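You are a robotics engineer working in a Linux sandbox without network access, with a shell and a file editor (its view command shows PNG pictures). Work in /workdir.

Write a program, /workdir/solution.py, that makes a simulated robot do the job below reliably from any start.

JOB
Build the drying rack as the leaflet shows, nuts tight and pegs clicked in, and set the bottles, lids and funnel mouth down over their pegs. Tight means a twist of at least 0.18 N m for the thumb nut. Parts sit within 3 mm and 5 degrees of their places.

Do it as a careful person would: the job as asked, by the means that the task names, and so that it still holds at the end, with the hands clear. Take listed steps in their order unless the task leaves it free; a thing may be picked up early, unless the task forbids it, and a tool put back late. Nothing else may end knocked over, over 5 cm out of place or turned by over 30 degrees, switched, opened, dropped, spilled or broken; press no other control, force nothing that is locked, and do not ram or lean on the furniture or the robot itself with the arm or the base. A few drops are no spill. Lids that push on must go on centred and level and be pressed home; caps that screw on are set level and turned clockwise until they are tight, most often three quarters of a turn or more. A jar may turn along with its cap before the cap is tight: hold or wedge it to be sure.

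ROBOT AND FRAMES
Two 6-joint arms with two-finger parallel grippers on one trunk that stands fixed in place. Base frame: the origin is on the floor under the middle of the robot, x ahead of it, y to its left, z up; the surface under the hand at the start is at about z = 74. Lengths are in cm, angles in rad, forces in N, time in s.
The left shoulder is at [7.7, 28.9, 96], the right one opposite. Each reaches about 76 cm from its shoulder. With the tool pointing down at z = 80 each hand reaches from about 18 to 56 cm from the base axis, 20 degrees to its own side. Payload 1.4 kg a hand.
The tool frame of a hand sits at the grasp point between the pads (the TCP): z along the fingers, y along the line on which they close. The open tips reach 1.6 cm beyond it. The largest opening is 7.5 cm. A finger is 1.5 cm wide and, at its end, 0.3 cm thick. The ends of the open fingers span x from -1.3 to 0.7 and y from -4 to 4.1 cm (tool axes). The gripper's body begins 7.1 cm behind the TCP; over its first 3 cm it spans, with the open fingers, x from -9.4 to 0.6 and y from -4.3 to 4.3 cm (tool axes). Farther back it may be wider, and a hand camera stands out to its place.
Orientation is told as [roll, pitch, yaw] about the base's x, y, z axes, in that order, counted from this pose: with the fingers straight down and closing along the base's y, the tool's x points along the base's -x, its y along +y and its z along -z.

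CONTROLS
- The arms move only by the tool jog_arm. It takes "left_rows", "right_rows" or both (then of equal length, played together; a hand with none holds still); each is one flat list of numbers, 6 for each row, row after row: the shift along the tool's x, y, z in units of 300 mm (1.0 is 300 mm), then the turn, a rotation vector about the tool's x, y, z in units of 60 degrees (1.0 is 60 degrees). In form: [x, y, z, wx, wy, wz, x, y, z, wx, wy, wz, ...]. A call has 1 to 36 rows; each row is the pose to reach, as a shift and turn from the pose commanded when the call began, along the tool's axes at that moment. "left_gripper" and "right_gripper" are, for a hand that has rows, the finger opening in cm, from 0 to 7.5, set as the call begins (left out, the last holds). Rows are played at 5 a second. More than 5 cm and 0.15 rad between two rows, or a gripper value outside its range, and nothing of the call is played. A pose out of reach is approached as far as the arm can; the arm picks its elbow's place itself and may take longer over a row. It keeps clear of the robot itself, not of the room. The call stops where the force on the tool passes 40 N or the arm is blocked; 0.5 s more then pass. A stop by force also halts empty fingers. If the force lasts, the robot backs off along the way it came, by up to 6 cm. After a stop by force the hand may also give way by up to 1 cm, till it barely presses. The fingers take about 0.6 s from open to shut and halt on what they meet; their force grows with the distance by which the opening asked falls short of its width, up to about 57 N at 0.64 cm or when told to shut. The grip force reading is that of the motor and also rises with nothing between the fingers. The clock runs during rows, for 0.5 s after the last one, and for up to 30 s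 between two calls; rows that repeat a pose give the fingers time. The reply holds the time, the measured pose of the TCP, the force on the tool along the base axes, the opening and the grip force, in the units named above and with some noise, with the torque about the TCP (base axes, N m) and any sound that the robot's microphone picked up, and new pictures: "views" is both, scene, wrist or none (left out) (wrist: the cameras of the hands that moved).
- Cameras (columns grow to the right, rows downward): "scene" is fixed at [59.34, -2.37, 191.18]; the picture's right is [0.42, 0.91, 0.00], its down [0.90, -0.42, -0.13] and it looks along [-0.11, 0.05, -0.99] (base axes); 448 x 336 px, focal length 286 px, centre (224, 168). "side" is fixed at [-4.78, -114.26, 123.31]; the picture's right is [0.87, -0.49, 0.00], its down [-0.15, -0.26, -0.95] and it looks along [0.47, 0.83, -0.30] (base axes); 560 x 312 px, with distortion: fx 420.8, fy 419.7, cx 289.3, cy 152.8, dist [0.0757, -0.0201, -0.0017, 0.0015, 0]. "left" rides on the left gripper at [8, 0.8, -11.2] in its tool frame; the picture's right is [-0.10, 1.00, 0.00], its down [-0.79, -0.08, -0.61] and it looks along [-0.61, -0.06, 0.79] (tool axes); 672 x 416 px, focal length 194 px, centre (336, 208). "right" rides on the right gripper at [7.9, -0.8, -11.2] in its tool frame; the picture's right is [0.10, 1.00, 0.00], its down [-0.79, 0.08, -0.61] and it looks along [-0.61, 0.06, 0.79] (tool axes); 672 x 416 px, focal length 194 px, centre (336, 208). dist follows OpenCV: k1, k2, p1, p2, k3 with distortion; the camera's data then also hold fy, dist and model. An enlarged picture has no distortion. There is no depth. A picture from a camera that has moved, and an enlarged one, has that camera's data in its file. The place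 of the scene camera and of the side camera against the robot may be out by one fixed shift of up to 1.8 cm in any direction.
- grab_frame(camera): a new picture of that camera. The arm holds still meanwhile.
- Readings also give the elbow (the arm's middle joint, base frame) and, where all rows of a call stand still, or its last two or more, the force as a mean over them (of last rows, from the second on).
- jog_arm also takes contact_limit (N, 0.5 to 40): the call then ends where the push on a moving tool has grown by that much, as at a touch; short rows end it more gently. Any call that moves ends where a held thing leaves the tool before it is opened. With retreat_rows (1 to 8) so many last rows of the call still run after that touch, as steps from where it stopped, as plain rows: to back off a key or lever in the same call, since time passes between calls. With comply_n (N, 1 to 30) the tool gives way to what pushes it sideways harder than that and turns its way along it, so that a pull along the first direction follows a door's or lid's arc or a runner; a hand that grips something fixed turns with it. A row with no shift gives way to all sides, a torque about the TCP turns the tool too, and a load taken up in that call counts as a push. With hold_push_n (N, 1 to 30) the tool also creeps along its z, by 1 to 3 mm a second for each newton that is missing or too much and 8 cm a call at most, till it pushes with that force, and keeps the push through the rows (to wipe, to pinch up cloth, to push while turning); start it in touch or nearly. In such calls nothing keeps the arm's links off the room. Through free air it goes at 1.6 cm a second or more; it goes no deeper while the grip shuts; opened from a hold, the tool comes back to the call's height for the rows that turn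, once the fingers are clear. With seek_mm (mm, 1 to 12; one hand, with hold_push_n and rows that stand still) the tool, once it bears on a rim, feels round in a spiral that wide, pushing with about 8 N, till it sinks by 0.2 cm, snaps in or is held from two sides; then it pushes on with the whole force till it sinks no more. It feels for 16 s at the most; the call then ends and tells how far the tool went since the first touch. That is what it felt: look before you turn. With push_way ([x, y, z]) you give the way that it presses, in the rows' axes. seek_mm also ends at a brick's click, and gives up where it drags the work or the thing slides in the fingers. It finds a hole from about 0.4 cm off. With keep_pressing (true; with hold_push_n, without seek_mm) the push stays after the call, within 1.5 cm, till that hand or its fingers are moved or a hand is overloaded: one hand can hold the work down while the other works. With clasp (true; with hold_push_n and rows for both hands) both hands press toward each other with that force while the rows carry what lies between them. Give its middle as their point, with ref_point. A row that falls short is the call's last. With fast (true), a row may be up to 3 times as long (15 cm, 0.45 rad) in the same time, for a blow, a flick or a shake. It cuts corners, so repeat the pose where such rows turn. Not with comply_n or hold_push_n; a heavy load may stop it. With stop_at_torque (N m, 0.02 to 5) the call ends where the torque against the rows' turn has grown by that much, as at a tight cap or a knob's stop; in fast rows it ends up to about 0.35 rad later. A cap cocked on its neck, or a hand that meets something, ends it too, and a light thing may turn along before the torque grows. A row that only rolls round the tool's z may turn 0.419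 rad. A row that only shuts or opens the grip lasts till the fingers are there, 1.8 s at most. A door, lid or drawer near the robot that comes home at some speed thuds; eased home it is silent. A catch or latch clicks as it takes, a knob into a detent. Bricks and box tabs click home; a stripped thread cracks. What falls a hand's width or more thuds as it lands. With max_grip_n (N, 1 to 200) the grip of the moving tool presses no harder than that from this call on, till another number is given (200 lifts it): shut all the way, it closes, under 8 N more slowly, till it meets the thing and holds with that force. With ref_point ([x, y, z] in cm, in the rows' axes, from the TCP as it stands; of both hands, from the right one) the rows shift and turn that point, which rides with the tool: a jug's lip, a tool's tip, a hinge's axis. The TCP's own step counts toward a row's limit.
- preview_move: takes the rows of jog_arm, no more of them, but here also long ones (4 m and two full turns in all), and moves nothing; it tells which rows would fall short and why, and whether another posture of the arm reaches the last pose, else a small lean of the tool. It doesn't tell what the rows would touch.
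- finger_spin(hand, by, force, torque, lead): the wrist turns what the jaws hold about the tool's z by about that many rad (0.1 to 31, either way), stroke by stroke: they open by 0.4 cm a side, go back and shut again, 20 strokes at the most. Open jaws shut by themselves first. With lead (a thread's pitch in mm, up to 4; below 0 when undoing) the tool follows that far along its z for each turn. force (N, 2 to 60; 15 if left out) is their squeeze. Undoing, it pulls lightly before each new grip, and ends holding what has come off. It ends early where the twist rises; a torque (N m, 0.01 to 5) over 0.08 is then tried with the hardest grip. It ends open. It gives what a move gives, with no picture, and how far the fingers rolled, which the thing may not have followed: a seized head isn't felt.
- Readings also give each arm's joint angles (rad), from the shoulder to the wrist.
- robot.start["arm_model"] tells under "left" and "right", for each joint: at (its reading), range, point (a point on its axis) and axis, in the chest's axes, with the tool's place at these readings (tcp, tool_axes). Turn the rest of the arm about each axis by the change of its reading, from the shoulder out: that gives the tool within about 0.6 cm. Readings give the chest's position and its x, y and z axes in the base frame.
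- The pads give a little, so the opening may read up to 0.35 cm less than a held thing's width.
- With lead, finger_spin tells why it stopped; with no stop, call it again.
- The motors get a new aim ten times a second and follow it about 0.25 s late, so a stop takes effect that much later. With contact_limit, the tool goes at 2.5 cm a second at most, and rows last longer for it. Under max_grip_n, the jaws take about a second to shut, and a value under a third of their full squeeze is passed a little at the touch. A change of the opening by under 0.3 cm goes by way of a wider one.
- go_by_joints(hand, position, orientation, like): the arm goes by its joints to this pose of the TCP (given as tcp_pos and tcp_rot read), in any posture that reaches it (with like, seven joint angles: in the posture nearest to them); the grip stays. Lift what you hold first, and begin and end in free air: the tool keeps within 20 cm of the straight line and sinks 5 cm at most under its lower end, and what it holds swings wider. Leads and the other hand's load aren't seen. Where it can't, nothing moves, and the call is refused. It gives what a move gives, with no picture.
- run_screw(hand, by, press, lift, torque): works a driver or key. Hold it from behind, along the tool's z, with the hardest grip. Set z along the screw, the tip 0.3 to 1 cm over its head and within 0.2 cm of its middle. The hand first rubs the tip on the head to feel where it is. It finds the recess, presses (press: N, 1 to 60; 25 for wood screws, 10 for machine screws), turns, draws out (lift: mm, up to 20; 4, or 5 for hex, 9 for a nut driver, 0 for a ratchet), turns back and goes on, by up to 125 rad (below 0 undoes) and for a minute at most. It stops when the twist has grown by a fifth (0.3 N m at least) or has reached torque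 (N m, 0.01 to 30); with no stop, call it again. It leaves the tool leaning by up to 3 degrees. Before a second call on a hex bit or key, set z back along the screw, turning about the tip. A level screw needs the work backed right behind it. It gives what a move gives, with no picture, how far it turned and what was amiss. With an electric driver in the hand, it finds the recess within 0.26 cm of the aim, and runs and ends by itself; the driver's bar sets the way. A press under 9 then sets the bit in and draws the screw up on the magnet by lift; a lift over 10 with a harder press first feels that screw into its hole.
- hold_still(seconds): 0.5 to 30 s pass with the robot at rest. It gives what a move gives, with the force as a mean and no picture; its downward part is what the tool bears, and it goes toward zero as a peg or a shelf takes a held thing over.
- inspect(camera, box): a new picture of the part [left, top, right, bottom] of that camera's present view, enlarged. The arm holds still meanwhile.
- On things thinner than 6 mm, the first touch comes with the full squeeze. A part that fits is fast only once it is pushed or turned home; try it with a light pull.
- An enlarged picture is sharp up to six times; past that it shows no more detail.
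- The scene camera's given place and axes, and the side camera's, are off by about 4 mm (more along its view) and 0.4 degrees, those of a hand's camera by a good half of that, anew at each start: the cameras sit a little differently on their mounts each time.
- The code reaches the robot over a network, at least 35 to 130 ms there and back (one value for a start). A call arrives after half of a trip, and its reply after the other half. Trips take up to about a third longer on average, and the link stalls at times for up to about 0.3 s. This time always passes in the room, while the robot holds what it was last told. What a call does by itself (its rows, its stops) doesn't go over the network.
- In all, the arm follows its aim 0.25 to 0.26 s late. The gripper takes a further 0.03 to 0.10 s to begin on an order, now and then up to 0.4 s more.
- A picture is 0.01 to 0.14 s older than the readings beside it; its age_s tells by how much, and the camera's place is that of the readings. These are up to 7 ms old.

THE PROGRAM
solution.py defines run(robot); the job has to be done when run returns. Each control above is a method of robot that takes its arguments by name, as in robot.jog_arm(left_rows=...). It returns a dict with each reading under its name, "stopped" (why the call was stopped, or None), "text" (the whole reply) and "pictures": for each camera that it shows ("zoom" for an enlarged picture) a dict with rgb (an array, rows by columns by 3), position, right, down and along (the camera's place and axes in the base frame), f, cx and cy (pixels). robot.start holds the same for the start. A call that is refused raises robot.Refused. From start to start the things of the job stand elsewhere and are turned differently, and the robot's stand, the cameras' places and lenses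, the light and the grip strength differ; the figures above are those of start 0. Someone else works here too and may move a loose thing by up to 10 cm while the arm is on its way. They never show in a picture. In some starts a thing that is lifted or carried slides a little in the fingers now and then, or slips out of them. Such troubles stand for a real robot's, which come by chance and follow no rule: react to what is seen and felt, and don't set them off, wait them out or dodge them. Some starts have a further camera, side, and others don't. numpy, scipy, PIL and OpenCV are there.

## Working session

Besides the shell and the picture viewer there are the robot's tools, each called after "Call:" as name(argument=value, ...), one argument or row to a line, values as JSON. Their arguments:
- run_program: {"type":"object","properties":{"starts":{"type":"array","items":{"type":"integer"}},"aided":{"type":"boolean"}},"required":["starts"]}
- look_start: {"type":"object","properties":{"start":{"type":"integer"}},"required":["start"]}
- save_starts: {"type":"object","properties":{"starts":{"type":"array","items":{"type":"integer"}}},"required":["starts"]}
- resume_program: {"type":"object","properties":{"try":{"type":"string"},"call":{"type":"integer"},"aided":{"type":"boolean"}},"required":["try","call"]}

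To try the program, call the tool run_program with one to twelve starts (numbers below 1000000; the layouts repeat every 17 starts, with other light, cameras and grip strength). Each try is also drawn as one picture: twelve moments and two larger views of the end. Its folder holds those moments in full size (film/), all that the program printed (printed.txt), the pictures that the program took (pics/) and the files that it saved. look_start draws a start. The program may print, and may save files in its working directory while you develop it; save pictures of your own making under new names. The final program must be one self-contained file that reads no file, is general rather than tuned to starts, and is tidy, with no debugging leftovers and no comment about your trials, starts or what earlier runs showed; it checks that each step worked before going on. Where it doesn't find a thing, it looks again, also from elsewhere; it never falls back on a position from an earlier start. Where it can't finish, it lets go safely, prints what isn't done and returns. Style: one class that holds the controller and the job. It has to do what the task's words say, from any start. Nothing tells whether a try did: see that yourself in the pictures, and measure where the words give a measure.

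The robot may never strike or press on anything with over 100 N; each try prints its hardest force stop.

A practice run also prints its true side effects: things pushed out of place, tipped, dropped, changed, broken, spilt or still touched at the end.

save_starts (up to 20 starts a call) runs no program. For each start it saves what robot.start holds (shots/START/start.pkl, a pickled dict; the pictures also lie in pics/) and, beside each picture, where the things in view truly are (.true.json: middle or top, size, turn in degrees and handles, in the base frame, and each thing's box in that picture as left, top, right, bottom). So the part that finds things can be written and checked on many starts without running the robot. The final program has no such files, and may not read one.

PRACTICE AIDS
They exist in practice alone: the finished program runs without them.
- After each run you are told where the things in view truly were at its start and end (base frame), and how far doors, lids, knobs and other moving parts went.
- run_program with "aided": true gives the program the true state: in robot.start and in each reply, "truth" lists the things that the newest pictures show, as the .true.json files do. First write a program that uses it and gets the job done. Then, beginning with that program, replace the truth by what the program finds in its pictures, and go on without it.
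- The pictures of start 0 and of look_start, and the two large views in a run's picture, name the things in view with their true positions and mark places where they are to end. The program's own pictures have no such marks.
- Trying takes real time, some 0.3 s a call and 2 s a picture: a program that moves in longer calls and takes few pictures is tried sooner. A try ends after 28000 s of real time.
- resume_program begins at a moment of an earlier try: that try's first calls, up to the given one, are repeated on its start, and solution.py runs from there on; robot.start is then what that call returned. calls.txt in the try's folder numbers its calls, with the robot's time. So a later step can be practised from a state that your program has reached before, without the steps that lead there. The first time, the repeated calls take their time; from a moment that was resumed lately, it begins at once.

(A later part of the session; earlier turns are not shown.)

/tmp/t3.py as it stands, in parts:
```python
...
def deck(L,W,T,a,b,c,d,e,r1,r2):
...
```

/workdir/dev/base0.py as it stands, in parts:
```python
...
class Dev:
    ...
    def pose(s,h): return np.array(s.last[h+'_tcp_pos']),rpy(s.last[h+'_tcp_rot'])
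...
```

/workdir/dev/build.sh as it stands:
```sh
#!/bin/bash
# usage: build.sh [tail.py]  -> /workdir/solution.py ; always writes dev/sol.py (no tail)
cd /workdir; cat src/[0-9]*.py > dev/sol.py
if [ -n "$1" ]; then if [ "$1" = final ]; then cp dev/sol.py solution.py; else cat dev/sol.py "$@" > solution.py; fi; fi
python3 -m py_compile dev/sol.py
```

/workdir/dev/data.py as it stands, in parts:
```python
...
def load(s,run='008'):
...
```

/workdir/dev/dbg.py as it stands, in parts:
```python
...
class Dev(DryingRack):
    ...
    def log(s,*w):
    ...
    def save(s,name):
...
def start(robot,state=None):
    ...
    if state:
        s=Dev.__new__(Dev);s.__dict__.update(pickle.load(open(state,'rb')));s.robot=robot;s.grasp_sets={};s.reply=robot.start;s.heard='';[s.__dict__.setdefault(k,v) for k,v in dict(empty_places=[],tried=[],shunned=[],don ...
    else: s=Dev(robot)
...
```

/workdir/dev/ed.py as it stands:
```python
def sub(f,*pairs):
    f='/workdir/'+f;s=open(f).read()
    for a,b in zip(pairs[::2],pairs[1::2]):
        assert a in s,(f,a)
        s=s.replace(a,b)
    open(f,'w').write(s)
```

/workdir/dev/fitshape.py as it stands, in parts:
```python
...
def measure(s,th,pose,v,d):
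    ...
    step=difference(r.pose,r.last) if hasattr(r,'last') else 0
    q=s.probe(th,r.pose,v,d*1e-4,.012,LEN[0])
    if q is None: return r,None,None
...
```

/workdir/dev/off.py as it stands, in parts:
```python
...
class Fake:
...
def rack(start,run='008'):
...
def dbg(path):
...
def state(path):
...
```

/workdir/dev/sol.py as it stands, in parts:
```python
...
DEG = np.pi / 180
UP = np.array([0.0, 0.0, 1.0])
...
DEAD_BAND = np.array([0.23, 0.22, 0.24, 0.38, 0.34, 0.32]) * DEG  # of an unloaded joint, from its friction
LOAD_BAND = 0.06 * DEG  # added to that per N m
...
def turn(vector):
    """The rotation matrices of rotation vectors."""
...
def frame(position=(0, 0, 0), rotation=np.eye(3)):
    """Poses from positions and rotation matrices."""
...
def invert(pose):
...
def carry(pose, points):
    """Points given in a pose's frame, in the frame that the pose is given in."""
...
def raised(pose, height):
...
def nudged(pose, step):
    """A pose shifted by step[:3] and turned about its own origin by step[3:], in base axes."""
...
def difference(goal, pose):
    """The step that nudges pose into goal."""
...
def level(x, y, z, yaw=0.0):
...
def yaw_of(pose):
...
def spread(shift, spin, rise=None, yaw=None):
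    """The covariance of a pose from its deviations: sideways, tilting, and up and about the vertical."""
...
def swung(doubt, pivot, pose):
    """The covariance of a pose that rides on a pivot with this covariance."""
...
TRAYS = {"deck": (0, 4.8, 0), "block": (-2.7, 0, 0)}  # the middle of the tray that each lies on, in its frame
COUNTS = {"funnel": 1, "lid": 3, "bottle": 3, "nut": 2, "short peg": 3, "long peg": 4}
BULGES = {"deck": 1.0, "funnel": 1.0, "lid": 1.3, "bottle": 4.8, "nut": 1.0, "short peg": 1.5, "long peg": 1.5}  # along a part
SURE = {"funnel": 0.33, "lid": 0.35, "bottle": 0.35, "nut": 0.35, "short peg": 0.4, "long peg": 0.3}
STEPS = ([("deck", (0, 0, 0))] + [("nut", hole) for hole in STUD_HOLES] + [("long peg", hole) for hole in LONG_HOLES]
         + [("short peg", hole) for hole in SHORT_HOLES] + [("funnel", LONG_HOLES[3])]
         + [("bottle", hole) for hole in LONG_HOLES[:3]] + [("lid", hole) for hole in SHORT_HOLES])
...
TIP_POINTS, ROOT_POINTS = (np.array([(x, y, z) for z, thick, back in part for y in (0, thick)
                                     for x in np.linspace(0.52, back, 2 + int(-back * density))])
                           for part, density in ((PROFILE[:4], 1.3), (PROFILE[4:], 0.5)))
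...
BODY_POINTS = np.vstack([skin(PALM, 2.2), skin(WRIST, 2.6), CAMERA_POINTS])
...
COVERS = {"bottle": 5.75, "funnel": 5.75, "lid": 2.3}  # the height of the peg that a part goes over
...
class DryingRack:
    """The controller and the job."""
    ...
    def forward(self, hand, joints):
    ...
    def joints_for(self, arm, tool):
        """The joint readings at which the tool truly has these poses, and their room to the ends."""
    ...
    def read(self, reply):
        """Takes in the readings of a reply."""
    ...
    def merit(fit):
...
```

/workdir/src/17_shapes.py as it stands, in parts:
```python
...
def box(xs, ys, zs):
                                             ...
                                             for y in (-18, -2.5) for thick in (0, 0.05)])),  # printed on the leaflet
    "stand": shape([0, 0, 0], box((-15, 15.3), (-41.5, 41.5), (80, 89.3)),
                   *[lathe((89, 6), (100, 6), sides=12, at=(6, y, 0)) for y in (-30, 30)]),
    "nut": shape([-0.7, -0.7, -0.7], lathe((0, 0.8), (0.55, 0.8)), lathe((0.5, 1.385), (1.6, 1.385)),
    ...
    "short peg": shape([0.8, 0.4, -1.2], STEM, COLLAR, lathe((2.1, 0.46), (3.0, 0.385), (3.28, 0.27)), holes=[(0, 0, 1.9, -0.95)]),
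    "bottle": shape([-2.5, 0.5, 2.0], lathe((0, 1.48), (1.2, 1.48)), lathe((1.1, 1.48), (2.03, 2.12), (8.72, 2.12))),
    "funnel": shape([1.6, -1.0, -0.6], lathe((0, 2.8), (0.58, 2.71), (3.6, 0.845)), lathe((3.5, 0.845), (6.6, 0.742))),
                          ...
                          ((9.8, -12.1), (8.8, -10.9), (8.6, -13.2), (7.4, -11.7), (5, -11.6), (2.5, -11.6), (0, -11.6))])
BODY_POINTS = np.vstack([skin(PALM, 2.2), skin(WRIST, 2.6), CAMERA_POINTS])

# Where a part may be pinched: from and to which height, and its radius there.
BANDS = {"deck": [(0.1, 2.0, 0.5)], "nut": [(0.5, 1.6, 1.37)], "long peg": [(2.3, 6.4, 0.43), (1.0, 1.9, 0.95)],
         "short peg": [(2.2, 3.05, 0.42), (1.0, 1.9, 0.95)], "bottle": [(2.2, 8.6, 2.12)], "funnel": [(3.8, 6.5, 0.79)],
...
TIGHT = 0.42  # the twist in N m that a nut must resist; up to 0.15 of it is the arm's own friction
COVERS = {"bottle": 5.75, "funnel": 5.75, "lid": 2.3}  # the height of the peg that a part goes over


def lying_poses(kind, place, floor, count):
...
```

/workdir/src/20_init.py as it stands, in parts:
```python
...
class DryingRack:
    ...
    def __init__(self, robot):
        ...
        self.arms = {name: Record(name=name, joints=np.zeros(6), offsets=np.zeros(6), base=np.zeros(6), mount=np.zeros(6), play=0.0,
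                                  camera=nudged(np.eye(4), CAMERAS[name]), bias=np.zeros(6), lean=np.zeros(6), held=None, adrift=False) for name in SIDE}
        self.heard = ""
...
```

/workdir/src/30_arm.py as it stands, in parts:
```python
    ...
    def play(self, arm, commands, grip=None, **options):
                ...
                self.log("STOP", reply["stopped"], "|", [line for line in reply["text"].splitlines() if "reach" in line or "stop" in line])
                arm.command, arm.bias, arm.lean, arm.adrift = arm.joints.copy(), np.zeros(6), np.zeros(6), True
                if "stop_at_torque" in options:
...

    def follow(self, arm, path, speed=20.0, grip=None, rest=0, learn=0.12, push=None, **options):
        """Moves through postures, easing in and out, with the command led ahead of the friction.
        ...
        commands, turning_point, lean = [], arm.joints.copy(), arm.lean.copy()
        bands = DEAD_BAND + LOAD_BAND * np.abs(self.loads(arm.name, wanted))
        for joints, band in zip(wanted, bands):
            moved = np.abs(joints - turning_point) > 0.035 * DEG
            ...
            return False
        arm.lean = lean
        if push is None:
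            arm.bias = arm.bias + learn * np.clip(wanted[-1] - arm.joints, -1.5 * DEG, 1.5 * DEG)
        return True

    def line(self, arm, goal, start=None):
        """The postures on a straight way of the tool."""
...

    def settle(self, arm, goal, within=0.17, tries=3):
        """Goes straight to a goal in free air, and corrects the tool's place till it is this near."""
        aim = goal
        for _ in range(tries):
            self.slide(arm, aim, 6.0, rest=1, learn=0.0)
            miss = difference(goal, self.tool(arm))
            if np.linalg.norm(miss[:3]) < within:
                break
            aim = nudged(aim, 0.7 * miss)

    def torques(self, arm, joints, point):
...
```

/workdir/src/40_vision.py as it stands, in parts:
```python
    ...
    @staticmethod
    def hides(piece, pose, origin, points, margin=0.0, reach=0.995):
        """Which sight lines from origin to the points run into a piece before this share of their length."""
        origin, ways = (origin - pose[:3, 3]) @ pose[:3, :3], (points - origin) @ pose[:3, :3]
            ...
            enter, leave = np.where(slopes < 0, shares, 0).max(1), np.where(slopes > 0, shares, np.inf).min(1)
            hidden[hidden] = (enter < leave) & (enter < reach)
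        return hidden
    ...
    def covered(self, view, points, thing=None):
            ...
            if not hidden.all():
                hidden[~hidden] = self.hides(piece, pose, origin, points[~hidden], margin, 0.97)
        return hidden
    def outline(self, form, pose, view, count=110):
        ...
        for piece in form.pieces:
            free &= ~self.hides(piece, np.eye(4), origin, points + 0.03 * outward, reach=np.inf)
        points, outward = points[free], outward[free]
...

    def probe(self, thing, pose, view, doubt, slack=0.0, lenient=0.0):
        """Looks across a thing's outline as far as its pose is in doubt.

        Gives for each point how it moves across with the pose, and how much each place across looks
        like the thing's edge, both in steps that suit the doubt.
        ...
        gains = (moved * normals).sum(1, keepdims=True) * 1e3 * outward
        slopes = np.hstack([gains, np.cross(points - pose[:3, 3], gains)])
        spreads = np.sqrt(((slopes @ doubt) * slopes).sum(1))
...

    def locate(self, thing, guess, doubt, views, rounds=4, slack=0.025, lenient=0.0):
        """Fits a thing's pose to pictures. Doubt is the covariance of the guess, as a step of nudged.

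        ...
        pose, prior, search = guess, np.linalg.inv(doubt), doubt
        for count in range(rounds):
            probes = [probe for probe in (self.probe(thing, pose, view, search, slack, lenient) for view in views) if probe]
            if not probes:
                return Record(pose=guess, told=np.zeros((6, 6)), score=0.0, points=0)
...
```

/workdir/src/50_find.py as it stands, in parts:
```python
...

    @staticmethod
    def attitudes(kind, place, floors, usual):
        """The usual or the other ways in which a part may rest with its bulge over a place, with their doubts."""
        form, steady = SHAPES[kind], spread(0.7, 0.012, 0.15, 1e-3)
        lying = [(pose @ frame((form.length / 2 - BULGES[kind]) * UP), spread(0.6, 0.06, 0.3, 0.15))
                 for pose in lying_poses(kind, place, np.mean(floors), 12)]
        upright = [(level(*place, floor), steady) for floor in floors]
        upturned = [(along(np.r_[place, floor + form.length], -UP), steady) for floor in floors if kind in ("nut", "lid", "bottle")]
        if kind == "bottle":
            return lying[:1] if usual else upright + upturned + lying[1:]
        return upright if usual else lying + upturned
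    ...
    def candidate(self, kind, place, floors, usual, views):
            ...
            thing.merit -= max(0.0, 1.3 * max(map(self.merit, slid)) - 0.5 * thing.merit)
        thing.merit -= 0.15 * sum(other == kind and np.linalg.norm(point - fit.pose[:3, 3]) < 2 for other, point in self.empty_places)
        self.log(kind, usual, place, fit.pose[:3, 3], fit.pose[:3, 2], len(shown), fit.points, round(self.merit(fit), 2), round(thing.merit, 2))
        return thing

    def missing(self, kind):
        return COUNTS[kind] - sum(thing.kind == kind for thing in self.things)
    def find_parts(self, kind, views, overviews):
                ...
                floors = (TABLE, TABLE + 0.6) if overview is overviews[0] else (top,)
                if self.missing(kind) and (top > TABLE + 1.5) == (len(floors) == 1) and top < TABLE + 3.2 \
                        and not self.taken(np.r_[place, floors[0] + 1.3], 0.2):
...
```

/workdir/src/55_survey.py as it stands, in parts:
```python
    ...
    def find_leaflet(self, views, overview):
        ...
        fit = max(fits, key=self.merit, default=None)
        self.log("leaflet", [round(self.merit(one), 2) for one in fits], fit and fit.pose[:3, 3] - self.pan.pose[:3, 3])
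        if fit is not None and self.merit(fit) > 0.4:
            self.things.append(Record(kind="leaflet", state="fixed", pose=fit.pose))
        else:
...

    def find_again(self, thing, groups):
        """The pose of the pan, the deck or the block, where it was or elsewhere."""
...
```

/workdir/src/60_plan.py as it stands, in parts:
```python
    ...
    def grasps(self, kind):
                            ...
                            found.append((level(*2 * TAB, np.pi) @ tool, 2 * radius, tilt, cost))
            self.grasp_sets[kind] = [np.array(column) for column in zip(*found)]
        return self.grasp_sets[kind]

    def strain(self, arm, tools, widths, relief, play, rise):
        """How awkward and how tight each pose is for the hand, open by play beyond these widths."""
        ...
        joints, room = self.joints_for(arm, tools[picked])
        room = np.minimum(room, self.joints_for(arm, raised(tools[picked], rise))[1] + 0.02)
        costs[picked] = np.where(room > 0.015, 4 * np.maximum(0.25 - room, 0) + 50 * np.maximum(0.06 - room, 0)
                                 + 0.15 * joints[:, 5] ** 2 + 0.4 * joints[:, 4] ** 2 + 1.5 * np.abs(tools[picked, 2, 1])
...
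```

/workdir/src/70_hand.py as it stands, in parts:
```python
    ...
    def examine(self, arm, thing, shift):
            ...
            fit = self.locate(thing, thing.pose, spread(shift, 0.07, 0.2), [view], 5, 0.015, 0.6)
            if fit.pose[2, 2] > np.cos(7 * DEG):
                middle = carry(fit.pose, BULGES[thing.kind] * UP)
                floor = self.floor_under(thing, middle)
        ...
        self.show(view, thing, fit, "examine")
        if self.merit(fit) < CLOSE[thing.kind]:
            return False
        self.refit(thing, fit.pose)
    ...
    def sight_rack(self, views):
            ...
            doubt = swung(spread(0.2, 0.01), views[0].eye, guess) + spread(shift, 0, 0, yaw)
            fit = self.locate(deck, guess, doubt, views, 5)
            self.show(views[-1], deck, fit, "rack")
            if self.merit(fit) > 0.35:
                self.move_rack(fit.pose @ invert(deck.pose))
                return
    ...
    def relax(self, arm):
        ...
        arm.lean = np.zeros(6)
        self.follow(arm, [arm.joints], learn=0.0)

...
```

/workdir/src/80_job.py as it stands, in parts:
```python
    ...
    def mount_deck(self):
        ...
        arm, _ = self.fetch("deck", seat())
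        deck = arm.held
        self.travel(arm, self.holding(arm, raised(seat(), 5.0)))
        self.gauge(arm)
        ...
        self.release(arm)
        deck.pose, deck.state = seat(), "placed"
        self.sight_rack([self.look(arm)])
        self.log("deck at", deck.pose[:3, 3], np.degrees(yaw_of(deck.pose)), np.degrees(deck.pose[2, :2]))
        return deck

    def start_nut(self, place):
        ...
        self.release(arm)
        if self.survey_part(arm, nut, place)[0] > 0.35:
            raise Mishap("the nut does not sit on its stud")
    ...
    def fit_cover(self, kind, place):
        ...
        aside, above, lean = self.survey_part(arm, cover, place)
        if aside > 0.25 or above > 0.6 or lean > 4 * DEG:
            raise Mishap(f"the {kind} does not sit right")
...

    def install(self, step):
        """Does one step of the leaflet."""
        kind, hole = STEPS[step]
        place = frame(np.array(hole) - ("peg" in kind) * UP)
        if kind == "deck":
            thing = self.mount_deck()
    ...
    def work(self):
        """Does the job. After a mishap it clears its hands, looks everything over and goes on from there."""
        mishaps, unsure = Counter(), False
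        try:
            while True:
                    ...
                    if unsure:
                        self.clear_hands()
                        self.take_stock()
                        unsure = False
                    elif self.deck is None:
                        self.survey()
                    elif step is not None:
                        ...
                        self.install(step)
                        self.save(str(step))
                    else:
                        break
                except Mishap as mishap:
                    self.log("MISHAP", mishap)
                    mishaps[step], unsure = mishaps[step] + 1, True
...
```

View /tmp/m.png

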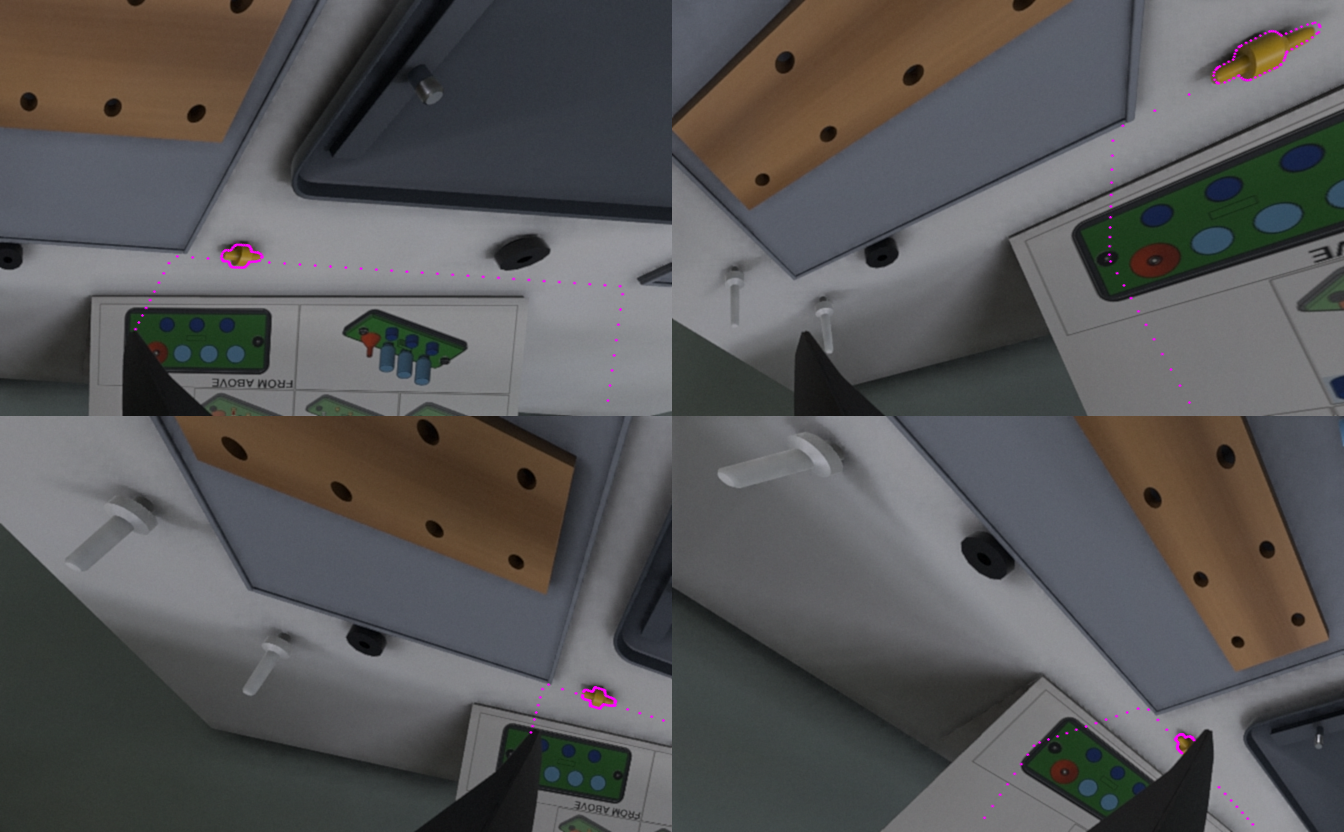

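```bash
cd /workdir; python3 - <<'E'
import sys;sys.path.insert(0,'dev')
from ed import sub
sub('src/17_shapes.py',
'''shape([0, 0, 0], box((-15, 15.3), (-41.5, 41.5), (80, 89.3)),
                   *[lathe((89, 6), (100, 6), sides=12, at=(6, y, 0)) for y in (-30, 30)]),''',
'''shape([0, 0, 0], box((-15, 15.3), (-42, 42), (70, 85.1)),
                   *[lathe((85, 5.9), (96, 6.1), (104, 4.3), sides=12, at=(6, y, 0)) for y in (-30, 30)]),''',
'lathe((1.1, 1.48), (2.03, 2.12), (8.72, 2.12))','lathe((1.04, 1.48), (2.04, 2.12), (8.58, 2.115), (8.8, 1.8))',
'lathe((0, 1.48), (1.2, 1.48))','lathe((0, 1.48), (1.14, 1.48))',
'''BODY_POINTS = np.vstack([skin(PALM, 2.2), skin(WRIST, 2.6), CAMERA_POINTS])
''','''BODY_POINTS = np.vstack([skin(PALM, 2.2), skin(WRIST, 2.6), CAMERA_POINTS])
OUTPOSTS = np.vstack([PALM.corners, WRIST.corners[::2], CAMERA_POINTS[[0, 2, 14, 16]],
                      [(x, side * y, z) for x, y, z in ((0.5, 3.9, 1.6), (0.5, 6, -5.4), (-9.6, 6, -5.4)) for side in (1, -1)]])
''',
'''COVERS = {"bottle": 5.75, "funnel": 5.75, "lid": 2.3}  # the height of the peg that a part goes over
''','''COVERS = {"bottle": 5.75, "funnel": 5.75, "lid": 2.3}  # the height of the peg that a part goes over
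ASTRAY = {"nut": 0.4, "bottle": 0.42, "funnel": 0.35, "lid": 0.24}  # seen farther from its place, a part is set anew
''')
sub('src/40_vision.py',
'''    def hides(piece, pose, origin, points, margin=0.0, reach=0.995):
        """Which sight lines from origin to the points run into a piece before this share of their length."""''',
'''    def hides(piece, pose, origin, points, margin=0.0, short=0.08):
        """Which sight lines from origin to the points run into a piece more than this short of them."""''',
'(enter < leave) & (enter < reach)','(enter < leave) & ((1 - enter) * np.linalg.norm(ways[hidden], axis=1) > short)',
'points[~hidden], margin, 0.97)','points[~hidden], margin, 0.45)',
'reach=np.inf)','short=-np.inf)',
'def probe(self, thing, pose, view, doubt, slack=0.0, lenient=0.0):','def probe(self, thing, pose, pivot, view, doubt, slack, lenient):',
'Gives for each point how it moves across with the pose, and','Gives for each point how it moves across with the pivot, and',
'np.cross(points - pose[:3, 3], gains)','np.cross(points - pivot[:3, 3], gains)',
'rounds=4, slack=0.025, lenient=0.0):','rounds=4, slack=0.025, lenient=0.0, riders=()):',
'''Fits a thing's pose to pictures. Doubt''','''Fits a thing's pose, with what rides on it, to pictures. Doubt''',
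'''        for count in range(rounds):
            probes = [probe for probe in (self.probe(thing, pose, view, search, slack, lenient) for view in views) if probe]
''','''        members = [(thing, np.eye(4))] + [(rider, invert(thing.pose) @ rider.pose) for rider in riders]
        for count in range(rounds):
            probes = list(filter(None, (self.probe(member, pose @ place, pose, view, search, slack, lenient)
                                        for view in views for member, place in members)))
''')
sub('dev/fitshape.py','s.probe(th,r.pose,v,','s.probe(th,r.pose,r.pose,v,')
sub('src/55_survey.py','self.merit(fit) > 0.4:\n            self.things.append(Record(kind="leaflet"','self.merit(fit) > 0.22:\n            self.things.append(Record(kind="leaflet"',
'[round(self.merit(one), 2) for one in fits]','np.array([self.merit(one) for one in fits])')
sub('src/60_plan.py',
'''        room = np.minimum(room, self.joints_for(arm, raised(tools[picked], rise))[1] + 0.02)
''','''        lifted, lifted_room = self.joints_for(arm, raised(tools[picked], rise))
        room = np.minimum(room, lifted_room + 0.02) * self.free_of_stand(arm, joints) * self.free_of_stand(arm, lifted)
''',
'''    def strain(self''','''    def free_of_stand(self, arm, joints):
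        """At which postures the hand keeps as far from the robot's stand as the robot demands."""
        stand = [(piece, np.eye(4)) for piece in SHAPES["stand"].pieces]
        return self.clearance(carry(self.forward(arm.name, joints), OUTPOSTS), stand).min(-1) > 2.0

    def strain(self''',
'''            self.grasp_sets[kind] = [''','''            if kind in ("nut", "short peg"):  # also by the ends
                length, rotation = SHAPES[kind].length, turn([np.pi / 2, 0, 0])
                found += [(frame(length / 2 * UP - way @ spot, way), length, 4.0, 2.5) for spot in PAD_SPOTS[1:3]
                          for way in (rotation, rotation.T)]
            self.grasp_sets[kind] = [''')
E
cat > /tmp/p.py <<'E'
from off import *
import glob
B=pickle.load(open('/tmp/B.pkl','rb'));s=DryingRack(Fake(0))
print('leaks',sum(s.free_of_stand(s.arms[n],j[None])[0] for n,j,F,Tb,m in B),len(B))
for run in ('035_start13','034_start5'):
  for f in sorted(glob.glob(f'/workdir/runs/{run}/dbg/*.pkl'))[-45:]:
    s,t,v,d=dbg(f[14:-4])
    if d['tag']!='rack': continue
    R=[x for x in s.things if x.kind=='pan' or ('peg' in x.kind and abs((invert(t.pose)@x.pose)[2,3]+1)<.02)]
    guess=level(*t.pose[:2,3],76.8,yaw_of(t.pose));doubt=swung(spread(.2,.01),v.eye,guess)+spread(.3,0,0,.01)
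    t0=time.time();a=s.locate(t,guess,doubt,[v],5);b=s.locate(t,guess,doubt,[v],5,riders=R);c=s.locate(t,guess,doubt,[v],5,.025,.5,riders=R)
    print(f[-7:-4],round(d['score'],2),'|',round(a.score,2),a.points,'|',round(b.score,2),b.points,difference(b.pose,d['pose'])*[1,1,1,57,57,57],round(c.score,2),round(time.time()-t0,2))
E
dev/build.sh; dev/py /tmp/p.py
```

```text
leaks 34 428
094 0.62 | 0.74 17 | 0.65 119 [-0.12 -0.03  0.04  0.13 -0.42  0.49] 0.67 0.31
096 0.69 | 0.67 12 | 0.56 56 [ 0.04 -0.08 -0.09 -0.11 -0.29  0.22] 0.59 0.28
097 0.61 | 0.73 17 | 0.69 91 [-0.01 -0.07 -0.06 -0.09 -0.54  0.14] 0.7 0.32
103 0.48 | 0.75 28 | 0.57 270 [ 0.   -0.17 -0.13  0.05 -0.25 -0.01] 0.6 0.49
105 0.53 | 0.76 23 | 0.55 246 [-0.   -0.24 -0.09  0.13 -0.08 -0.03] 0.57 0.43
106 0.59 | 0.91 17 | 0.61 81 [-0.01 -0.31 -0.07 -0.05 -0.23 -0.27] 0.63 0.3
112 0.54 | 0.0 0 | 0.71 109 [ 0.02 -0.4  -0.06  0.22  0.34  0.11] 0.75 0.35
113 0.57 | 0.0 0 | 0.71 109 [-0.45  0.21 -0.07  0.18  0.44 -1.93] 0.75 0.36
119 0.45 | 0.92 6 | 0.64 169 [-0.   -0.16 -0.15  0.26 -0.19 -0.13] 0.68 0.42
120 0.47 | 0.92 6 | 0.64 169 [-0.   -0.15 -0.16  0.19 -0.08 -0.37] 0.68 0.4
126 0.27 | 0.0 0 | 0.6 170 [ 0.37 -0.04 -0.21  0.59  0.55 -0.16] 0.65 0.3
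127 0.28 | 0.0 0 | 0.6 170 [-0.09  0.04 -0.03  0.03 -0.29  0.2 ] 0.65 0.3
077 0.61 | 0.63 18 | 0.63 61 [-0.1  -0.03  0.05 -0.33  0.41  0.05] 0.66 0.26
079 0.63 | 0.57 12 | 0.54 41 [-0.09 -0.21  0.25 -0.22  0.49  0.11] 0.62 0.23
086 0.39 | 0.64 31 | 0.69 154 [ 0.07  0.05 -0.1  -0.22 -0.4  -0.17] 0.7 0.34
087 0.4 | 0.64 31 | 0.69 154 [ 0.02  0.04 -0.01  0.38 -0.25  0.07] 0.7 0.35
095 0.36 | 0.4 48 | 0.6 313 [-0.01  0.03  0.01  0.29  0.14  0.22] 0.61 0.47
096 0.36 | 0.4 48 | 0.6 313 [-0.01  0.03  0.01  0.3   0.1   0.2 ] 0.61 0.49
102 0.41 | 0.53 59 | 0.57 464 [-0.1  -0.12  0.08 -0.01  0.29 -0.09] 0.58 0.56
104 0.52 | 0.7 35 | 0.54 334 [-0.22 -0.28  0.13 -0.06  0.51 -0.24] 0.56 0.52
116 0.75 | 0.6 10 | 0.61 60 [-0.09 -0.02 -0.06 -0.17 -0.15  0.17] 0.64 0.26
118 0.69 | 0.9 11 | 0.67 30 [-0.2   0.06 -0.02  0.02  0.13  0.3 ] 0.68 0.15
119 0.69 | 0.76 19 | 0.58 38 [-0.36 -0.19 -0.17 -0.16  0.22  0.06] 0.59 0.17
```

```bash
cd /workdir; cat > /tmp/p.py <<'E'
from off import *
B=pickle.load(open('/tmp/B.pkl','rb'));s=DryingRack(Fake(0))
st=[(p,np.eye(4)) for p in SHAPES['stand'].pieces]
pts=np.vstack([BODY_POINTS,DryingRack.both_fingers(np.vstack([TIP_POINTS[::3],ROOT_POINTS]),7.5)]);print(len(pts),len(OUTPOSTS))
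for n,j,F,Tb,m in B:
    a=s.clearance(carry(Tb,OUTPOSTS),st,9.).min()
    if a>2:
        c=s.clearance(carry(Tb,pts),st,9.);print(n,np.degrees(j).round(),round(a,1),round(c.min(),1),pts[c.argmin()],carry(Tb,pts[c.argmin()])*m)
E
dev/py /tmp/p.py | cut -c1-130
```

```text
281 30
left [ 23.   4.  55.  42.   2. -69.] 2.0 1.2 [-6.2   5.45 -3.5 ] [16.51 39.06 85.32]
left [-59. -29.  65.  30.   6.  53.] 2.8 1.3 [-0.32 -4.55 -1.  ] [16.42 17.04 86.37]
left [ 53. -30.  76.  12. -10. -66.] 2.0 0.8 [-3.13  5.95 -4.6 ] [15.99 42.05 85.88]
left [-54. -17.  67.   1.   0.   0.] 2.9 1.1 [ 0.52 -4.95 -2.2 ] [16.36  7.65 85.96]
left [ 49.  15.  62. -28.   0.  -0.] 2.1 2.0 [  9.8   0.  -12.1] [17.3  42.84 80.58]
left [ 57.  -3.  47.  48.  -1. -77.] 3.1 1.6 [-2.01  3.75 -1.  ] [16.77 43.45 86.72]
left [-53. -11.  64.   4.  -0.   0.] 2.7 1.1 [ 0.52 -5.45 -3.5 ] [16.15  7.65 86.17]
left [ 45.  44.  68. -83.   9.  66.] 4.1 3.4 [ -1.31  -1.03 -19.  ] [18.66 45.3  85.85]
left [-22. -26.  69.  27.  -5. -55.] 2.1 1.3 [ 0.52  5.45 -3.5 ] [16.6  23.55 85.59]
left [ 50. -10.  73.  -1.  -7. -87.] 4.0 1.2 [-5.55  6.15 -7.  ] [16.52 43.12 84.99]
left [-13.   2.  64.  23. -25.  89.] 2.0 1.0 [-8.6  -5.95 -4.6 ] [16.3  18.28 85.99]
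left [52. 12. 52. -2.  7. -3.] 2.6 1.5 [  9.8   0.  -12.1] [16.69 43.54 85.35]
left [-71.   2.  67. -36.   9.  70.] 2.4 1.0 [-3.53 -6.15 -5.4 ] [16.12  2.27 86.12]
left [  4. -27.  70.  33.  -5. -62.] 2.4 1.1 [ 0.52  5.45 -3.5 ] [16.42 27.9  85.82]
left [ 57.  -6.  64.  12.  -4. -74.] 3.1 1.3 [-1.5   6.15 -7.  ] [16.63 42.92 86.36]
left [-57. -15.  58.  26.  13. -22.] 2.4 1.5 [ 0.52 -3.75 -1.  ] [16.82  9.96 85.9 ]
left [ 50.   8.  74. -50.   0.  -0.] 2.2 1.7 [  8.6   0.  -13.2] [17.02 43.01 81.79]
left [-47.  -3.  49.  35.  -0.   0.] 2.1 1.3 [ 0.52 -4.95 -2.2 ] [16.22 11.72 86.38]
left [ -2. -23.  68.  38.  26. -88.] 2.2 1.3 [ 0.52  5.45 -3.5 ] [16.6  31.03 85.65]
left [ 64.   5.  49.  39.   1. -50.] 2.1 1.7 [ 0.52  5.45 -3.5 ] [12.75 43.65 85.86]
right [-58.  -4.  52.  37.   1.  51.] 2.0 1.4 [ 0.52 -4.95 -2.2 ] [15.39 43.38 85.91]
right [45. -6. 58. 21.  1. 10.] 2.8 1.0 [ 0.52  5.45 -3.5 ] [16.34 10.37 86.06]
right [ 64.  -4.  54.  13.  -4. -41.] 2.3 1.0 [-2.63  4.95 -2.2 ] [16.28  5.38 85.92]
right [-34.  12.  46.  51.  -4.  85.] 3.1 1.2 [-4.2  -4.95 -2.2 ] [16.51 38.56 85.25]
right [-45. -30.  67.  35.  -3.  86.] 3.8 1.3 [-2.85 -4.55 -1.  ] [16.57 40.21 85.47]
right [ 60.  -6.  47.  45.  -1. -62.] 2.2 1.0 [-1.2   4.14  0.9 ] [16.32 14.47 85.65]
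right [ 36.  -8.  60.  33.  -1. -68.] 2.2 1.1 [-6.2   5.45 -3.5 ] [16.38 18.09 85.58]
right [ -8. -22.  65.  39.   2.  46.] 2.6 1.2 [ 0.52 -4.95 -2.2 ] [16.5  30.68 85.61]
right [-52. -36.  75.   5.   0.  -0.] 2.4 2.2 [  9.8   0.  -12.1] [10.87 36.34 88.17]
right [ 49. -10.  58.  22.  -1. -14.] 3.0 1.2 [ 0.52  5.45 -3.5 ] [16.07 12.76 86.33]
right [55.  8. 42. 27. -0.  0.] 2.8 1.0 [ 0.52  5.45 -3.5 ] [16.19  5.66 86.08]
right [ 14. -40.  58.  62.  -4. -82.] 2.5 1.3 [-3.53  6.15 -7.  ] [13.05 29.08 96.61]
right [-14. -27.  71.  31.  -5. -88.] 2.7 1.1 [ 0.52  5.45 -3.5 ] [16.16 38.6  86.16]
right [ 66.  39.   2.  68. -15.   7.] 2.4 1.0 [ 0.52  5.45 -3.5 ] [16.32  1.47 85.91]
```

```bash
cd /workdir; python3 - <<'E'
import sys;sys.path.insert(0,'dev')
from ed import sub
sub('src/17_shapes.py','''OUTPOSTS = np.vstack([PALM.corners, WRIST.corners[::2], CAMERA_POINTS[[0, 2, 14, 16]],
                      [(x, side * y, z) for x, y, z in ((0.5, 3.9, 1.6), (0.5, 6, -5.4), (-9.6, 6, -5.4)) for side in (1, -1)]])
''','''OUTPOSTS = np.vstack([PALM.corners, WRIST.corners[::2], CAMERA_POINTS[[0, 2, 7, 14, 16]]]
                     + [[(x, side * (3.75 + thick), z) for z, thick, back in PROFILE[::2] for x in (0.52, back)] for side in (1, -1)])
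''')
sub('src/30_arm.py',
'''        aim = goal
        for _ in range(tries):
            self.slide(arm, aim, 6.0, rest=1, learn=0.0)
            miss = difference(goal, self.tool(arm))
            if np.linalg.norm(miss[:3]) < within:
                break
            aim = nudged(aim, 0.7 * miss)
''','''        self.slide(arm, goal, 6.0, rest=1)
        for _ in range(tries):
            self.log("settle", difference(goal, self.tool(arm))[:3])
            if np.linalg.norm((goal - self.tool(arm))[:3, 3]) < within:
                break
            miss = self.line(arm, goal)[-1] - arm.joints
            lean = np.where(np.abs(miss) > 0.05 * DEG, np.sign(miss), arm.lean)
            step = np.where(lean == arm.lean, miss, 1.7 * lean * self.bands(arm, arm.joints) - miss) * (np.abs(miss) > 0.05 * DEG)
            self.play(arm, [arm.command + step] * 2)
            arm.lean = lean
''',
'def settle(self, arm, goal, within=0.17, tries=3):','def settle(self, arm, goal, within=0.17, tries=4):',
'''        bands = DEAD_BAND + LOAD_BAND * np.abs(self.loads(arm.name, wanted))
        for joints, band in zip(wanted, bands):''','''        for joints, band in zip(wanted, self.bands(arm, wanted)):''',
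'''    def follow(self, arm, path, speed=20.0, grip=None, rest=0, learn=0.12, push=None, **options):''',
'''    def bands(self, arm, joints):
        """By how much friction makes each joint trail its command."""
        return DEAD_BAND + LOAD_BAND * np.abs(self.loads(arm.name, joints)) + arm.drag

    def follow(self, arm, path, speed=20.0, grip=None, rest=0, push=None, **options):''',
'''        arm.lean = lean
        if push is None:
            arm.bias = arm.bias + learn * np.clip(wanted[-1] - arm.joints, -1.5 * DEG, 1.5 * DEG)
''','''        arm.lean = lean
        if push is None and rest:
            miss = np.clip(wanted[-1] - arm.joints, -0.5 * DEG, 0.5 * DEG) * (np.abs(path[-1] - path[0]) > 0.5 * DEG)
            self.log("~", arm.name, speed, rest, np.degrees([wanted[-1] - arm.joints, path[-1] - path[0], arm.bias, arm.drag, wanted[-1]]).ravel(), lean)
            arm.bias, arm.drag = arm.bias + 0.08 * miss, arm.drag + 0.08 * miss * lean
''',
'arm.command, arm.bias, arm.lean, arm.adrift = arm.joints.copy(), np.zeros(6), np.zeros(6), True','arm.command, arm.bias, arm.lean, arm.adrift = arm.joints.copy(), np.zeros(6), np.zeros(6), True')
sub('src/20_init.py','bias=np.zeros(6), lean','bias=np.zeros(6), drag=np.zeros(6), lean')
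sub('src/70_hand.py','self.follow(arm, [arm.joints], learn=0.0)','self.follow(arm, [arm.joints])',
'fit = self.locate(deck, guess, doubt, views, 5)','fit = self.locate(deck, guess, doubt, views, 5, riders=self.riders(deck))',
'''            if self.merit(fit) > 0.35:
                self.move_rack''','''            if self.merit(fit) > 0.3:
                self.move_rack''',
'''        if self.merit(fit) < CLOSE[thing.kind]:
            raise Mishap(f"the {thing.kind} is not where it was put")''','''        if self.merit(fit) < 0.8 * CLOSE[thing.kind]:
            raise Mishap(f"the {thing.kind} is not where it was put")''')
sub('src/80_job.py','self.survey_part(arm, nut, place)[0] > 0.35','self.survey_part(arm, nut, place)[0] > ASTRAY["nut"]',
'if aside > 0.25 or above > 0.6 or lean > 4 * DEG:','if aside > ASTRAY[kind] or above > 0.6 or lean > 4 * DEG:')
sub('dev/dbg.py',"[a.__dict__.setdefault('adrift',False) for a in s.arms.values()]","[a.__dict__.setdefault('drag',np.zeros(6)) for a in s.arms.values()]")
E
grep -n "learn" src/*; grep -n "0.12, 2" src/*
```

```text
src/80_job.py:78:            self.settle(arm, tools(0.0), 0.12, 2)
```

```bash
cd /workdir; python3 - <<'E'
import sys;sys.path.insert(0,'dev')
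from ed import sub
s=open('src/55_survey.py').read()
i=s.index('    def find_again')
s=s[:i]+'''    def riders(self, thing):
        """What is fast to the seated deck, and so shows where it is."""
        return [other for other in self.things if thing is self.deck and thing.state == other.state == "placed"
                and other.kind in ("pan", "long peg", "short peg")]

    def find_again(self, thing, groups):
        """The pose of the pan, the deck or the block, where it was or elsewhere."""
        views = [view for group in groups for view in (group[:1] if group[0].arm else group[1:])]
        fit = self.locate(thing, thing.pose, spread(0.5, 0.002, 0.05, 0.02), views, 5, 0.07, riders=self.riders(thing))
        self.log("again", thing.kind, self.merit(fit), difference(fit.pose, thing.pose))
        if self.merit(fit) > 0.22:
            return fit.pose
        things, self.things = self.things, [other for other in self.things if other.state == "fixed"]
        pose, self.things = self.search(thing.kind, groups, thing.pose[2, 3]), things
        if pose is None and thing.kind != "block":
            raise Mishap(f"the {thing.kind} was not found")
        return thing.pose if pose is None else pose @ level(0, 0, 0, np.pi * (thing.kind == "pan" and pose[0, 1] * thing.pose[0, 1] < 0))

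    def still_there(self, thing, views):
        """Whether a part is about where it was last known to be. One that has left its seat counts as loose."""
        shown = self.best_views(views, carry(thing.pose, BULGES[thing.kind] * UP), 5, thing)
        fit = self.locate(thing, thing.pose, spread(0.3, 0.04), shown, 4, 0.07)
        step = difference(fit.pose, thing.pose)
        self.log("still there", thing.kind, thing.state, self.merit(fit), fit.points, step * [1, 1, 1, 57, 57, 57])
        if thing.state == "placed":
            if fit.points < 100 or (self.merit(fit) > 0.5 * SURE[thing.kind] and np.abs(step * [1, 1, 1, 5, 5, 0]).max() < 0.7):
                return True
        thing.state = "loose"
        self.refit(thing, fit.pose)
        return self.merit(fit) - self.distrust(thing) > 0.9 * SURE[thing.kind]

    def take_stock(self, step):
        """Looks the table over again, and finds anew all that is not fast on the rack."""
        groups = self.look_round(self.pan.pose[:3, 3])
        views = sum(groups, [])
        base = self.deck if self.deck.state == "placed" else self.pan
        self.move_rack(self.find_again(base, groups) @ invert(base.pose))
        for thing in self.things:
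            if thing.kind in TRAYS and thing.state == "loose":
                thing.pose = self.find_again(thing, groups)
        self.things = [thing for thing in self.things if thing.kind not in COUNTS or self.still_there(thing, views)
                       ] if False else [thing for thing in self.things if thing.kind not in COVERS and (thing.kind not in COUNTS or thing.state != "loose")
                       or self.still_there(thing, views)]
        if step and self.missing(STEPS[step][0]):  # it may have dropped into its place
            thing = Record(kind=STEPS[step][0], state="loose", pose=raised(self.deck.pose @ self.place(step), 0.2))
            self.things += [thing] * self.still_there(thing, views)
        self.views = views
        self.find_all_parts(views)
        self.save(f"stock{self.rounds}")

'''
s=s.replace('''        self.things = [thing for thing in self.things if thing.kind not in COUNTS or self.still_there(thing, views)
                       ] if False else [thing for thing in self.things if thing.kind not in COVERS and (thing.kind not in COUNTS or thing.state != "loose")
                       or self.still_there(thing, views)]
''','''        for thing in [thing for thing in self.things if thing.kind in COVERS or (thing.kind in COUNTS and thing.state == "loose")]:
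            if not self.still_there(thing, views):
                self.things = [other for other in self.things if other is not thing]
''').replace('''            self.things += [thing] * self.still_there(thing, views)
''','''            if self.still_there(thing, views):
                self.things.append(thing)
''')
open('src/55_survey.py','w').write(s)
sub('src/50_find.py',
'''        thing.merit -= 0.15 * sum(other == kind and np.linalg.norm(point - fit.pose[:3, 3]) < 2 for other, point in self.empty_places)
''','''        thing.merit -= self.distrust(thing)
''',
'''    def missing(self, kind):''','''    def distrust(self, thing):
        """What speaks against a part being at a place: a closer look that did not find it there."""
        return 0.15 * sum(kind == thing.kind and np.linalg.norm(point - thing.pose[:3, 3]) < 2 for kind, point in self.empty_places)

    def missing(self, kind):''')
sub('src/70_hand.py',
'''            if fit.pose[2, 2] > np.cos(7 * DEG):
''','''            if thing.kind == "short peg" and fit.pose[2, 2] < 0.7:
                other = self.locate(thing, self.flipped(thing.kind, fit.pose) @ frame(0.3 * UP), spread(0.2, 0.07), [view], 5, 0.015, 0.6)
                self.log("flip", fit.score, other.score)
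                fit = other if other.score > fit.score + 0.03 else fit
            elif fit.pose[2, 2] > np.cos(7 * DEG):
''')
sub('src/80_job.py',
'''        deck = arm.held
        self.travel(''','''        deck, pan = arm.held, self.pan
        fit = self.locate(pan, pan.pose, spread(0.15, 0.002, 0.05, 0.005), [self.look(None, carry(pan.pose, SHAPES["pan"].corners * 1.2))])
        self.log("pan", fit.score, fit.points, difference(fit.pose, pan.pose))
        if fit.points > 30 and (fit.score < 0.3 or np.linalg.norm((fit.pose - pan.pose)[:2, 3]) > 0.4):
            raise Mishap("the pan is not where it was")
        self.travel(''',
'''        deck.pose, deck.state = seat(), "placed"
        self.sight_rack([self.look(arm)])
        self.log("deck at", deck.pose[:3, 3], np.degrees(yaw_of(deck.pose)), np.degrees(deck.pose[2, :2]))
''','''        deck.pose, view = seat(), self.look(arm)
        fits = [self.locate(thing, thing.pose, swung(spread(0.25, 0.006), view.eye, pan.pose), [view], 5) for thing in (deck, pan)]
        self.log("seated", [(round(fit.score, 2), fit.points) for fit in fits], difference(fits[0].pose, fits[1].pose))
        if min(fit.score for fit in fits) < 0.25 or np.linalg.norm((fits[0].pose - fits[1].pose)[:2, 3]) > 0.7:
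            raise Mishap("the deck is not seated")
''',
'''    def install(self, step):
        """Does one step of the leaflet."""
        kind, hole = STEPS[step]
        place = frame(np.array(hole) - ("peg" in kind) * UP)
''','''    @staticmethod
    def place(step):
        """Where a step's part belongs, in the deck's frame."""
        kind, hole = STEPS[step]
        return frame(np.array(hole) - ("peg" in kind) * UP)

    def install(self, step):
        """Does one step of the leaflet."""
        kind, place = STEPS[step][0], self.place(step)
''',
'''        mishaps, unsure = Counter(), False
''','''        mishaps, unsure, inspected = Counter(), False, False
''',
'''                        self.clear_hands()
                        self.take_stock()
                        unsure = False
''','''                        self.clear_hands()
                        if self.deck is not None:
                            self.take_stock(step)
                        unsure = False
''',
'''                        self.save(str(step))
                    else:''','''                        self.save(str(step))
                        inspected = False
                    elif not inspected:
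                        unsure = inspected = True
                    else:''')
sub('src/50_find.py','''            if self.missing(kind) and (top''','''            if self.missing(kind) and (top''') if False else None
E
grep -n "def find_parts" -A8 src/50_find.py | head -12; cat dev/plans.py
```

```text
103:    def find_parts(self, kind, views, overviews):
104-        """Adds the parts of a kind that are not yet known to the known things."""
105-        tops, doubtful = self.relief()[0], []
106-        for overview, usual in itertools.product(overviews, (True, False)):
107-            for place in self.seeds(kind, overview)[:30 if usual else 16]:
108-                top = float(tops[tuple(((place - GRID[0, 0]) / CELL).round().astype(int))])
109-                floors = (TABLE, TABLE + 0.6) if overview is overviews[0] else (top,)
110-                if self.missing(kind) and (top > TABLE + 1.5) == (len(floors) == 1) and top < TABLE + 3.2 \
111-                        and not self.taken(np.r_[place, floors[0] + 1.3], 0.2):
from off import *
import glob,json,os
def world(st):
    T={}
    for f in glob.glob(f'/workdir/shots/{st}/pics/*.true.json'):
        d=json.load(open(f));d=d if isinstance(d,list) else d.get('things',d)
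        for t in d: T[(t['name'],tuple(t['centre']))]=t
    s=DryingRack(Fake(st));T=list(T.values());pan=[t for t in T if t['name']=='drip pan'][0];s.pan=Record(kind='pan',pose=tpose(pan),state='placed');s.things.append(s.pan)
    px,py=pan['centre'][:2];b=[t['centre'] for t in T if 'bottle' in t['name']];by=np.mean(b,0)[1]
    s.things+=[Record(kind='tray',pose=level(px-2.5,py+32.5,74),state='fixed'),Record(kind='tray',pose=level(b[0][0]+10.9,by,74),state='fixed'),Record(kind='block',pose=level(b[0][0]+13.5,by,75.95),state='fixed'),Record(kind='leaflet',pose=level(px+19,py,74),state='fixed')]
    for t in T:
        if t is pan: continue
        k=KIND[t['name']];p=tpose(t)
        if 'peg' in k and t['size'][2]<2.9+(k=='long peg')*2:
            p=along(np.array(t['centre'])-SHAPES[k].length/2*np.array([np.cos(t['yaw']*DEG),np.sin(t['yaw']*DEG),0]),[np.cos(t['yaw']*DEG),np.sin(t['yaw']*DEG),0]);p[2,3]=max(p[2,3],74.95)
        s.things.append(Record(kind=k,pose=p,state='loose'))
    for a in s.arms.values(): a.base[4]=.8*DEG
    return s
def job(s,verbose=os.environ.get('V','')):
    seat=raised(s.pan.pose,2.8);out=[]
    L=[('deck',(0,0,0))]+[('nut',h) for h in STUD_HOLES[::-1]]+[('long peg',np.array(h)-UP) for h in LONG_HOLES]+[('short peg',np.array(h)-UP) for h in SHORT_HOLES]+[('funnel',LONG_HOLES[3])]+[('bottle',h) for h in LONG_HOLES[:3]]+[('lid',h) for h in SHORT_HOLES[::-1]]
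    for k,h in L:
        goal=seat@frame(h);txt=k[0]+k[-1]+':'
        for leg in range(5):
            C=[t for t in s.things if t.kind==k and t.state=='loose']
            if not C: s.things.append(Record(kind=k,pose=goal,state='placed'));txt='';break
            m=s.choose(C,goal)
            if m is None: txt+=f'INF{[t.pose[:2,3].round().tolist() for t in C]}';C[0].pose=goal;C[0].state='placed';break
            tilt=np.degrees(np.arctan2(m.grasp[0,2],-m.grasp[2,2]));txt+=f'{m.arm.name[0].upper()}{tilt:.0f}({m.cost:.1f})'
            if verbose and k in verbose: print(k,m.arm.name,round(m.cost,1),'grasp',m.grasp[:3,3],*[(p[:3,3],np.degrees(s.joints_for(m.arm,p@m.grasp)[0]).round()) for p in (m.start,m.end)])
            if m.final: m.thing.pose=goal;m.thing.state='placed';break
            m.thing.pose=m.end;txt+='>' if m.end[2,2]>.9 else '~'
        out.append(txt)
    return ' '.join(out)
if __name__=='__main__':
  G={}
  for st in map(int,sys.argv[1:]):
    s=world(st);s.grasp_sets=G;t=time.process_time();print(st,job(s),f'{time.process_time()-t:.0f}s',flush=True)
  print({k:len(g[0]) for k,g in G.items()})
```

```bash
cd /workdir; dev/build.sh; cat > /tmp/p.py <<'E'
from plans import *
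s=state('034_start0/state_8.pkl');s.grasp_sets={}
L=[t for t in s.things if t.kind=='leaflet'][0];L.pose=level(*(s.pan.pose[:3,3]+[19.86,-6.5,0]))
goal=s.deck.pose@s.place(9)
for leg in range(4):
    t0=time.time();m=s.choose([t for t in s.things if t.kind=='short peg' and t.state=='loose'],goal)
    if m is None: print('none');break
    print(m.arm.name,round(m.cost,1),m.width,m.final,m.end[:3,2:].T,*[np.degrees(s.joints_for(m.arm,p@m.grasp)[0]).round() for p in (m.start,m.end)],(m.start@m.grasp)[:3,1:].T,round(time.time()-t0,1))
    if m.final: break
    m.thing.pose=m.end
E
dev/py /tmp/p.py
```

```text
none
```

```bash
cd /workdir; cat >> /tmp/p.py <<'E'
t=[t for t in s.things if t.kind=='short peg' and t.state=='loose'][0];print(t.pose)
G,W,T,D=s.grasps('short peg');e=T==4
arm=s.arms['right'];rel=s.relief(t)
c,P=s.stances(arm,'short peg',t.pose,G[e],W[e],rel,1.0)
for g in G[e][:2]:
    tools=P@g
    for tl in tools:
        if tl[2,2]<-.3 and tl[0,2]>0:
            j,room=s.joints_for(arm,tl);print(tl[:3,2],tl[:3,0],np.degrees(j).round(),round(room,2),s.headroom(tl,BODY_POINTS,rel,(1.,)),s.headroom(tl,s.both_fingers(TIP_POINTS,4.3),rel,(.25,)))
E
dev/py /tmp/p.py
```

```text
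none
[[ -1.    -0.02   0.06  68.16]
 [  0.06   0.06   1.   -10.61]
 [ -0.02   1.    -0.06  75.14]
 [  0.     0.     0.     1.  ]]
[ 0.86 -0.08 -0.5 ] [-0.5  -0.02 -0.86] [ 24.  71. -27. -10. -23.  10.] 0.59 [np.float64(-5.592825849052559)] [np.float64(-0.07313253931087615)]
[ 0.7  -0.08 -0.71] [-0.71  0.   -0.71] [ 22.  83. -62.  29. -18.  15.] -0.02 [np.float64(-1.5144409057031112)] [np.float64(-0.1608595485080997)]
[ 0.5  -0.08 -0.86] [-0.87  0.02 -0.5 ] [ 21.  87. -77.  54. -12.  18.] -0.28 [np.float64(2.1684397366473718)] [np.float64(-0.17545688444400298)]
[ 0.26 -0.07 -0.96] [-0.97  0.04 -0.26] [ 19.  86. -77.  69.  -6.  19.] -0.28 [np.float64(4.405468747120537)] [np.float64(-0.11592976279779066)]
[ 0.86 -0.08 -0.5 ] [0.5  0.02 0.86] [  26.   76.  -15.  -26.  -25. -169.] -0.89 [np.float64(-7.295052444951423)] [np.float64(-0.6473235520785181)]
[ 0.7  -0.08 -0.71] [ 0.71 -0.    0.71] [  25.   72.  -23.    2.  -20. -163.] -0.79 [np.float64(-4.365776047006946)] [np.float64(-0.09026117163510605)]
[ 0.5  -0.08 -0.86] [ 0.87 -0.02  0.5 ] [  24.   78.  -47.   35.  -13. -159.] -0.73 [np.float64(-1.179656410630031)] [np.float64(-0.12553629341633155)]
[ 0.26 -0.07 -0.96] [ 0.97 -0.04  0.26] [  22.   88.  -77.   67.   -7. -158.] -0.7 [np.float64(-1.3100602367499903)] [np.float64(-0.090088963396326)]
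```

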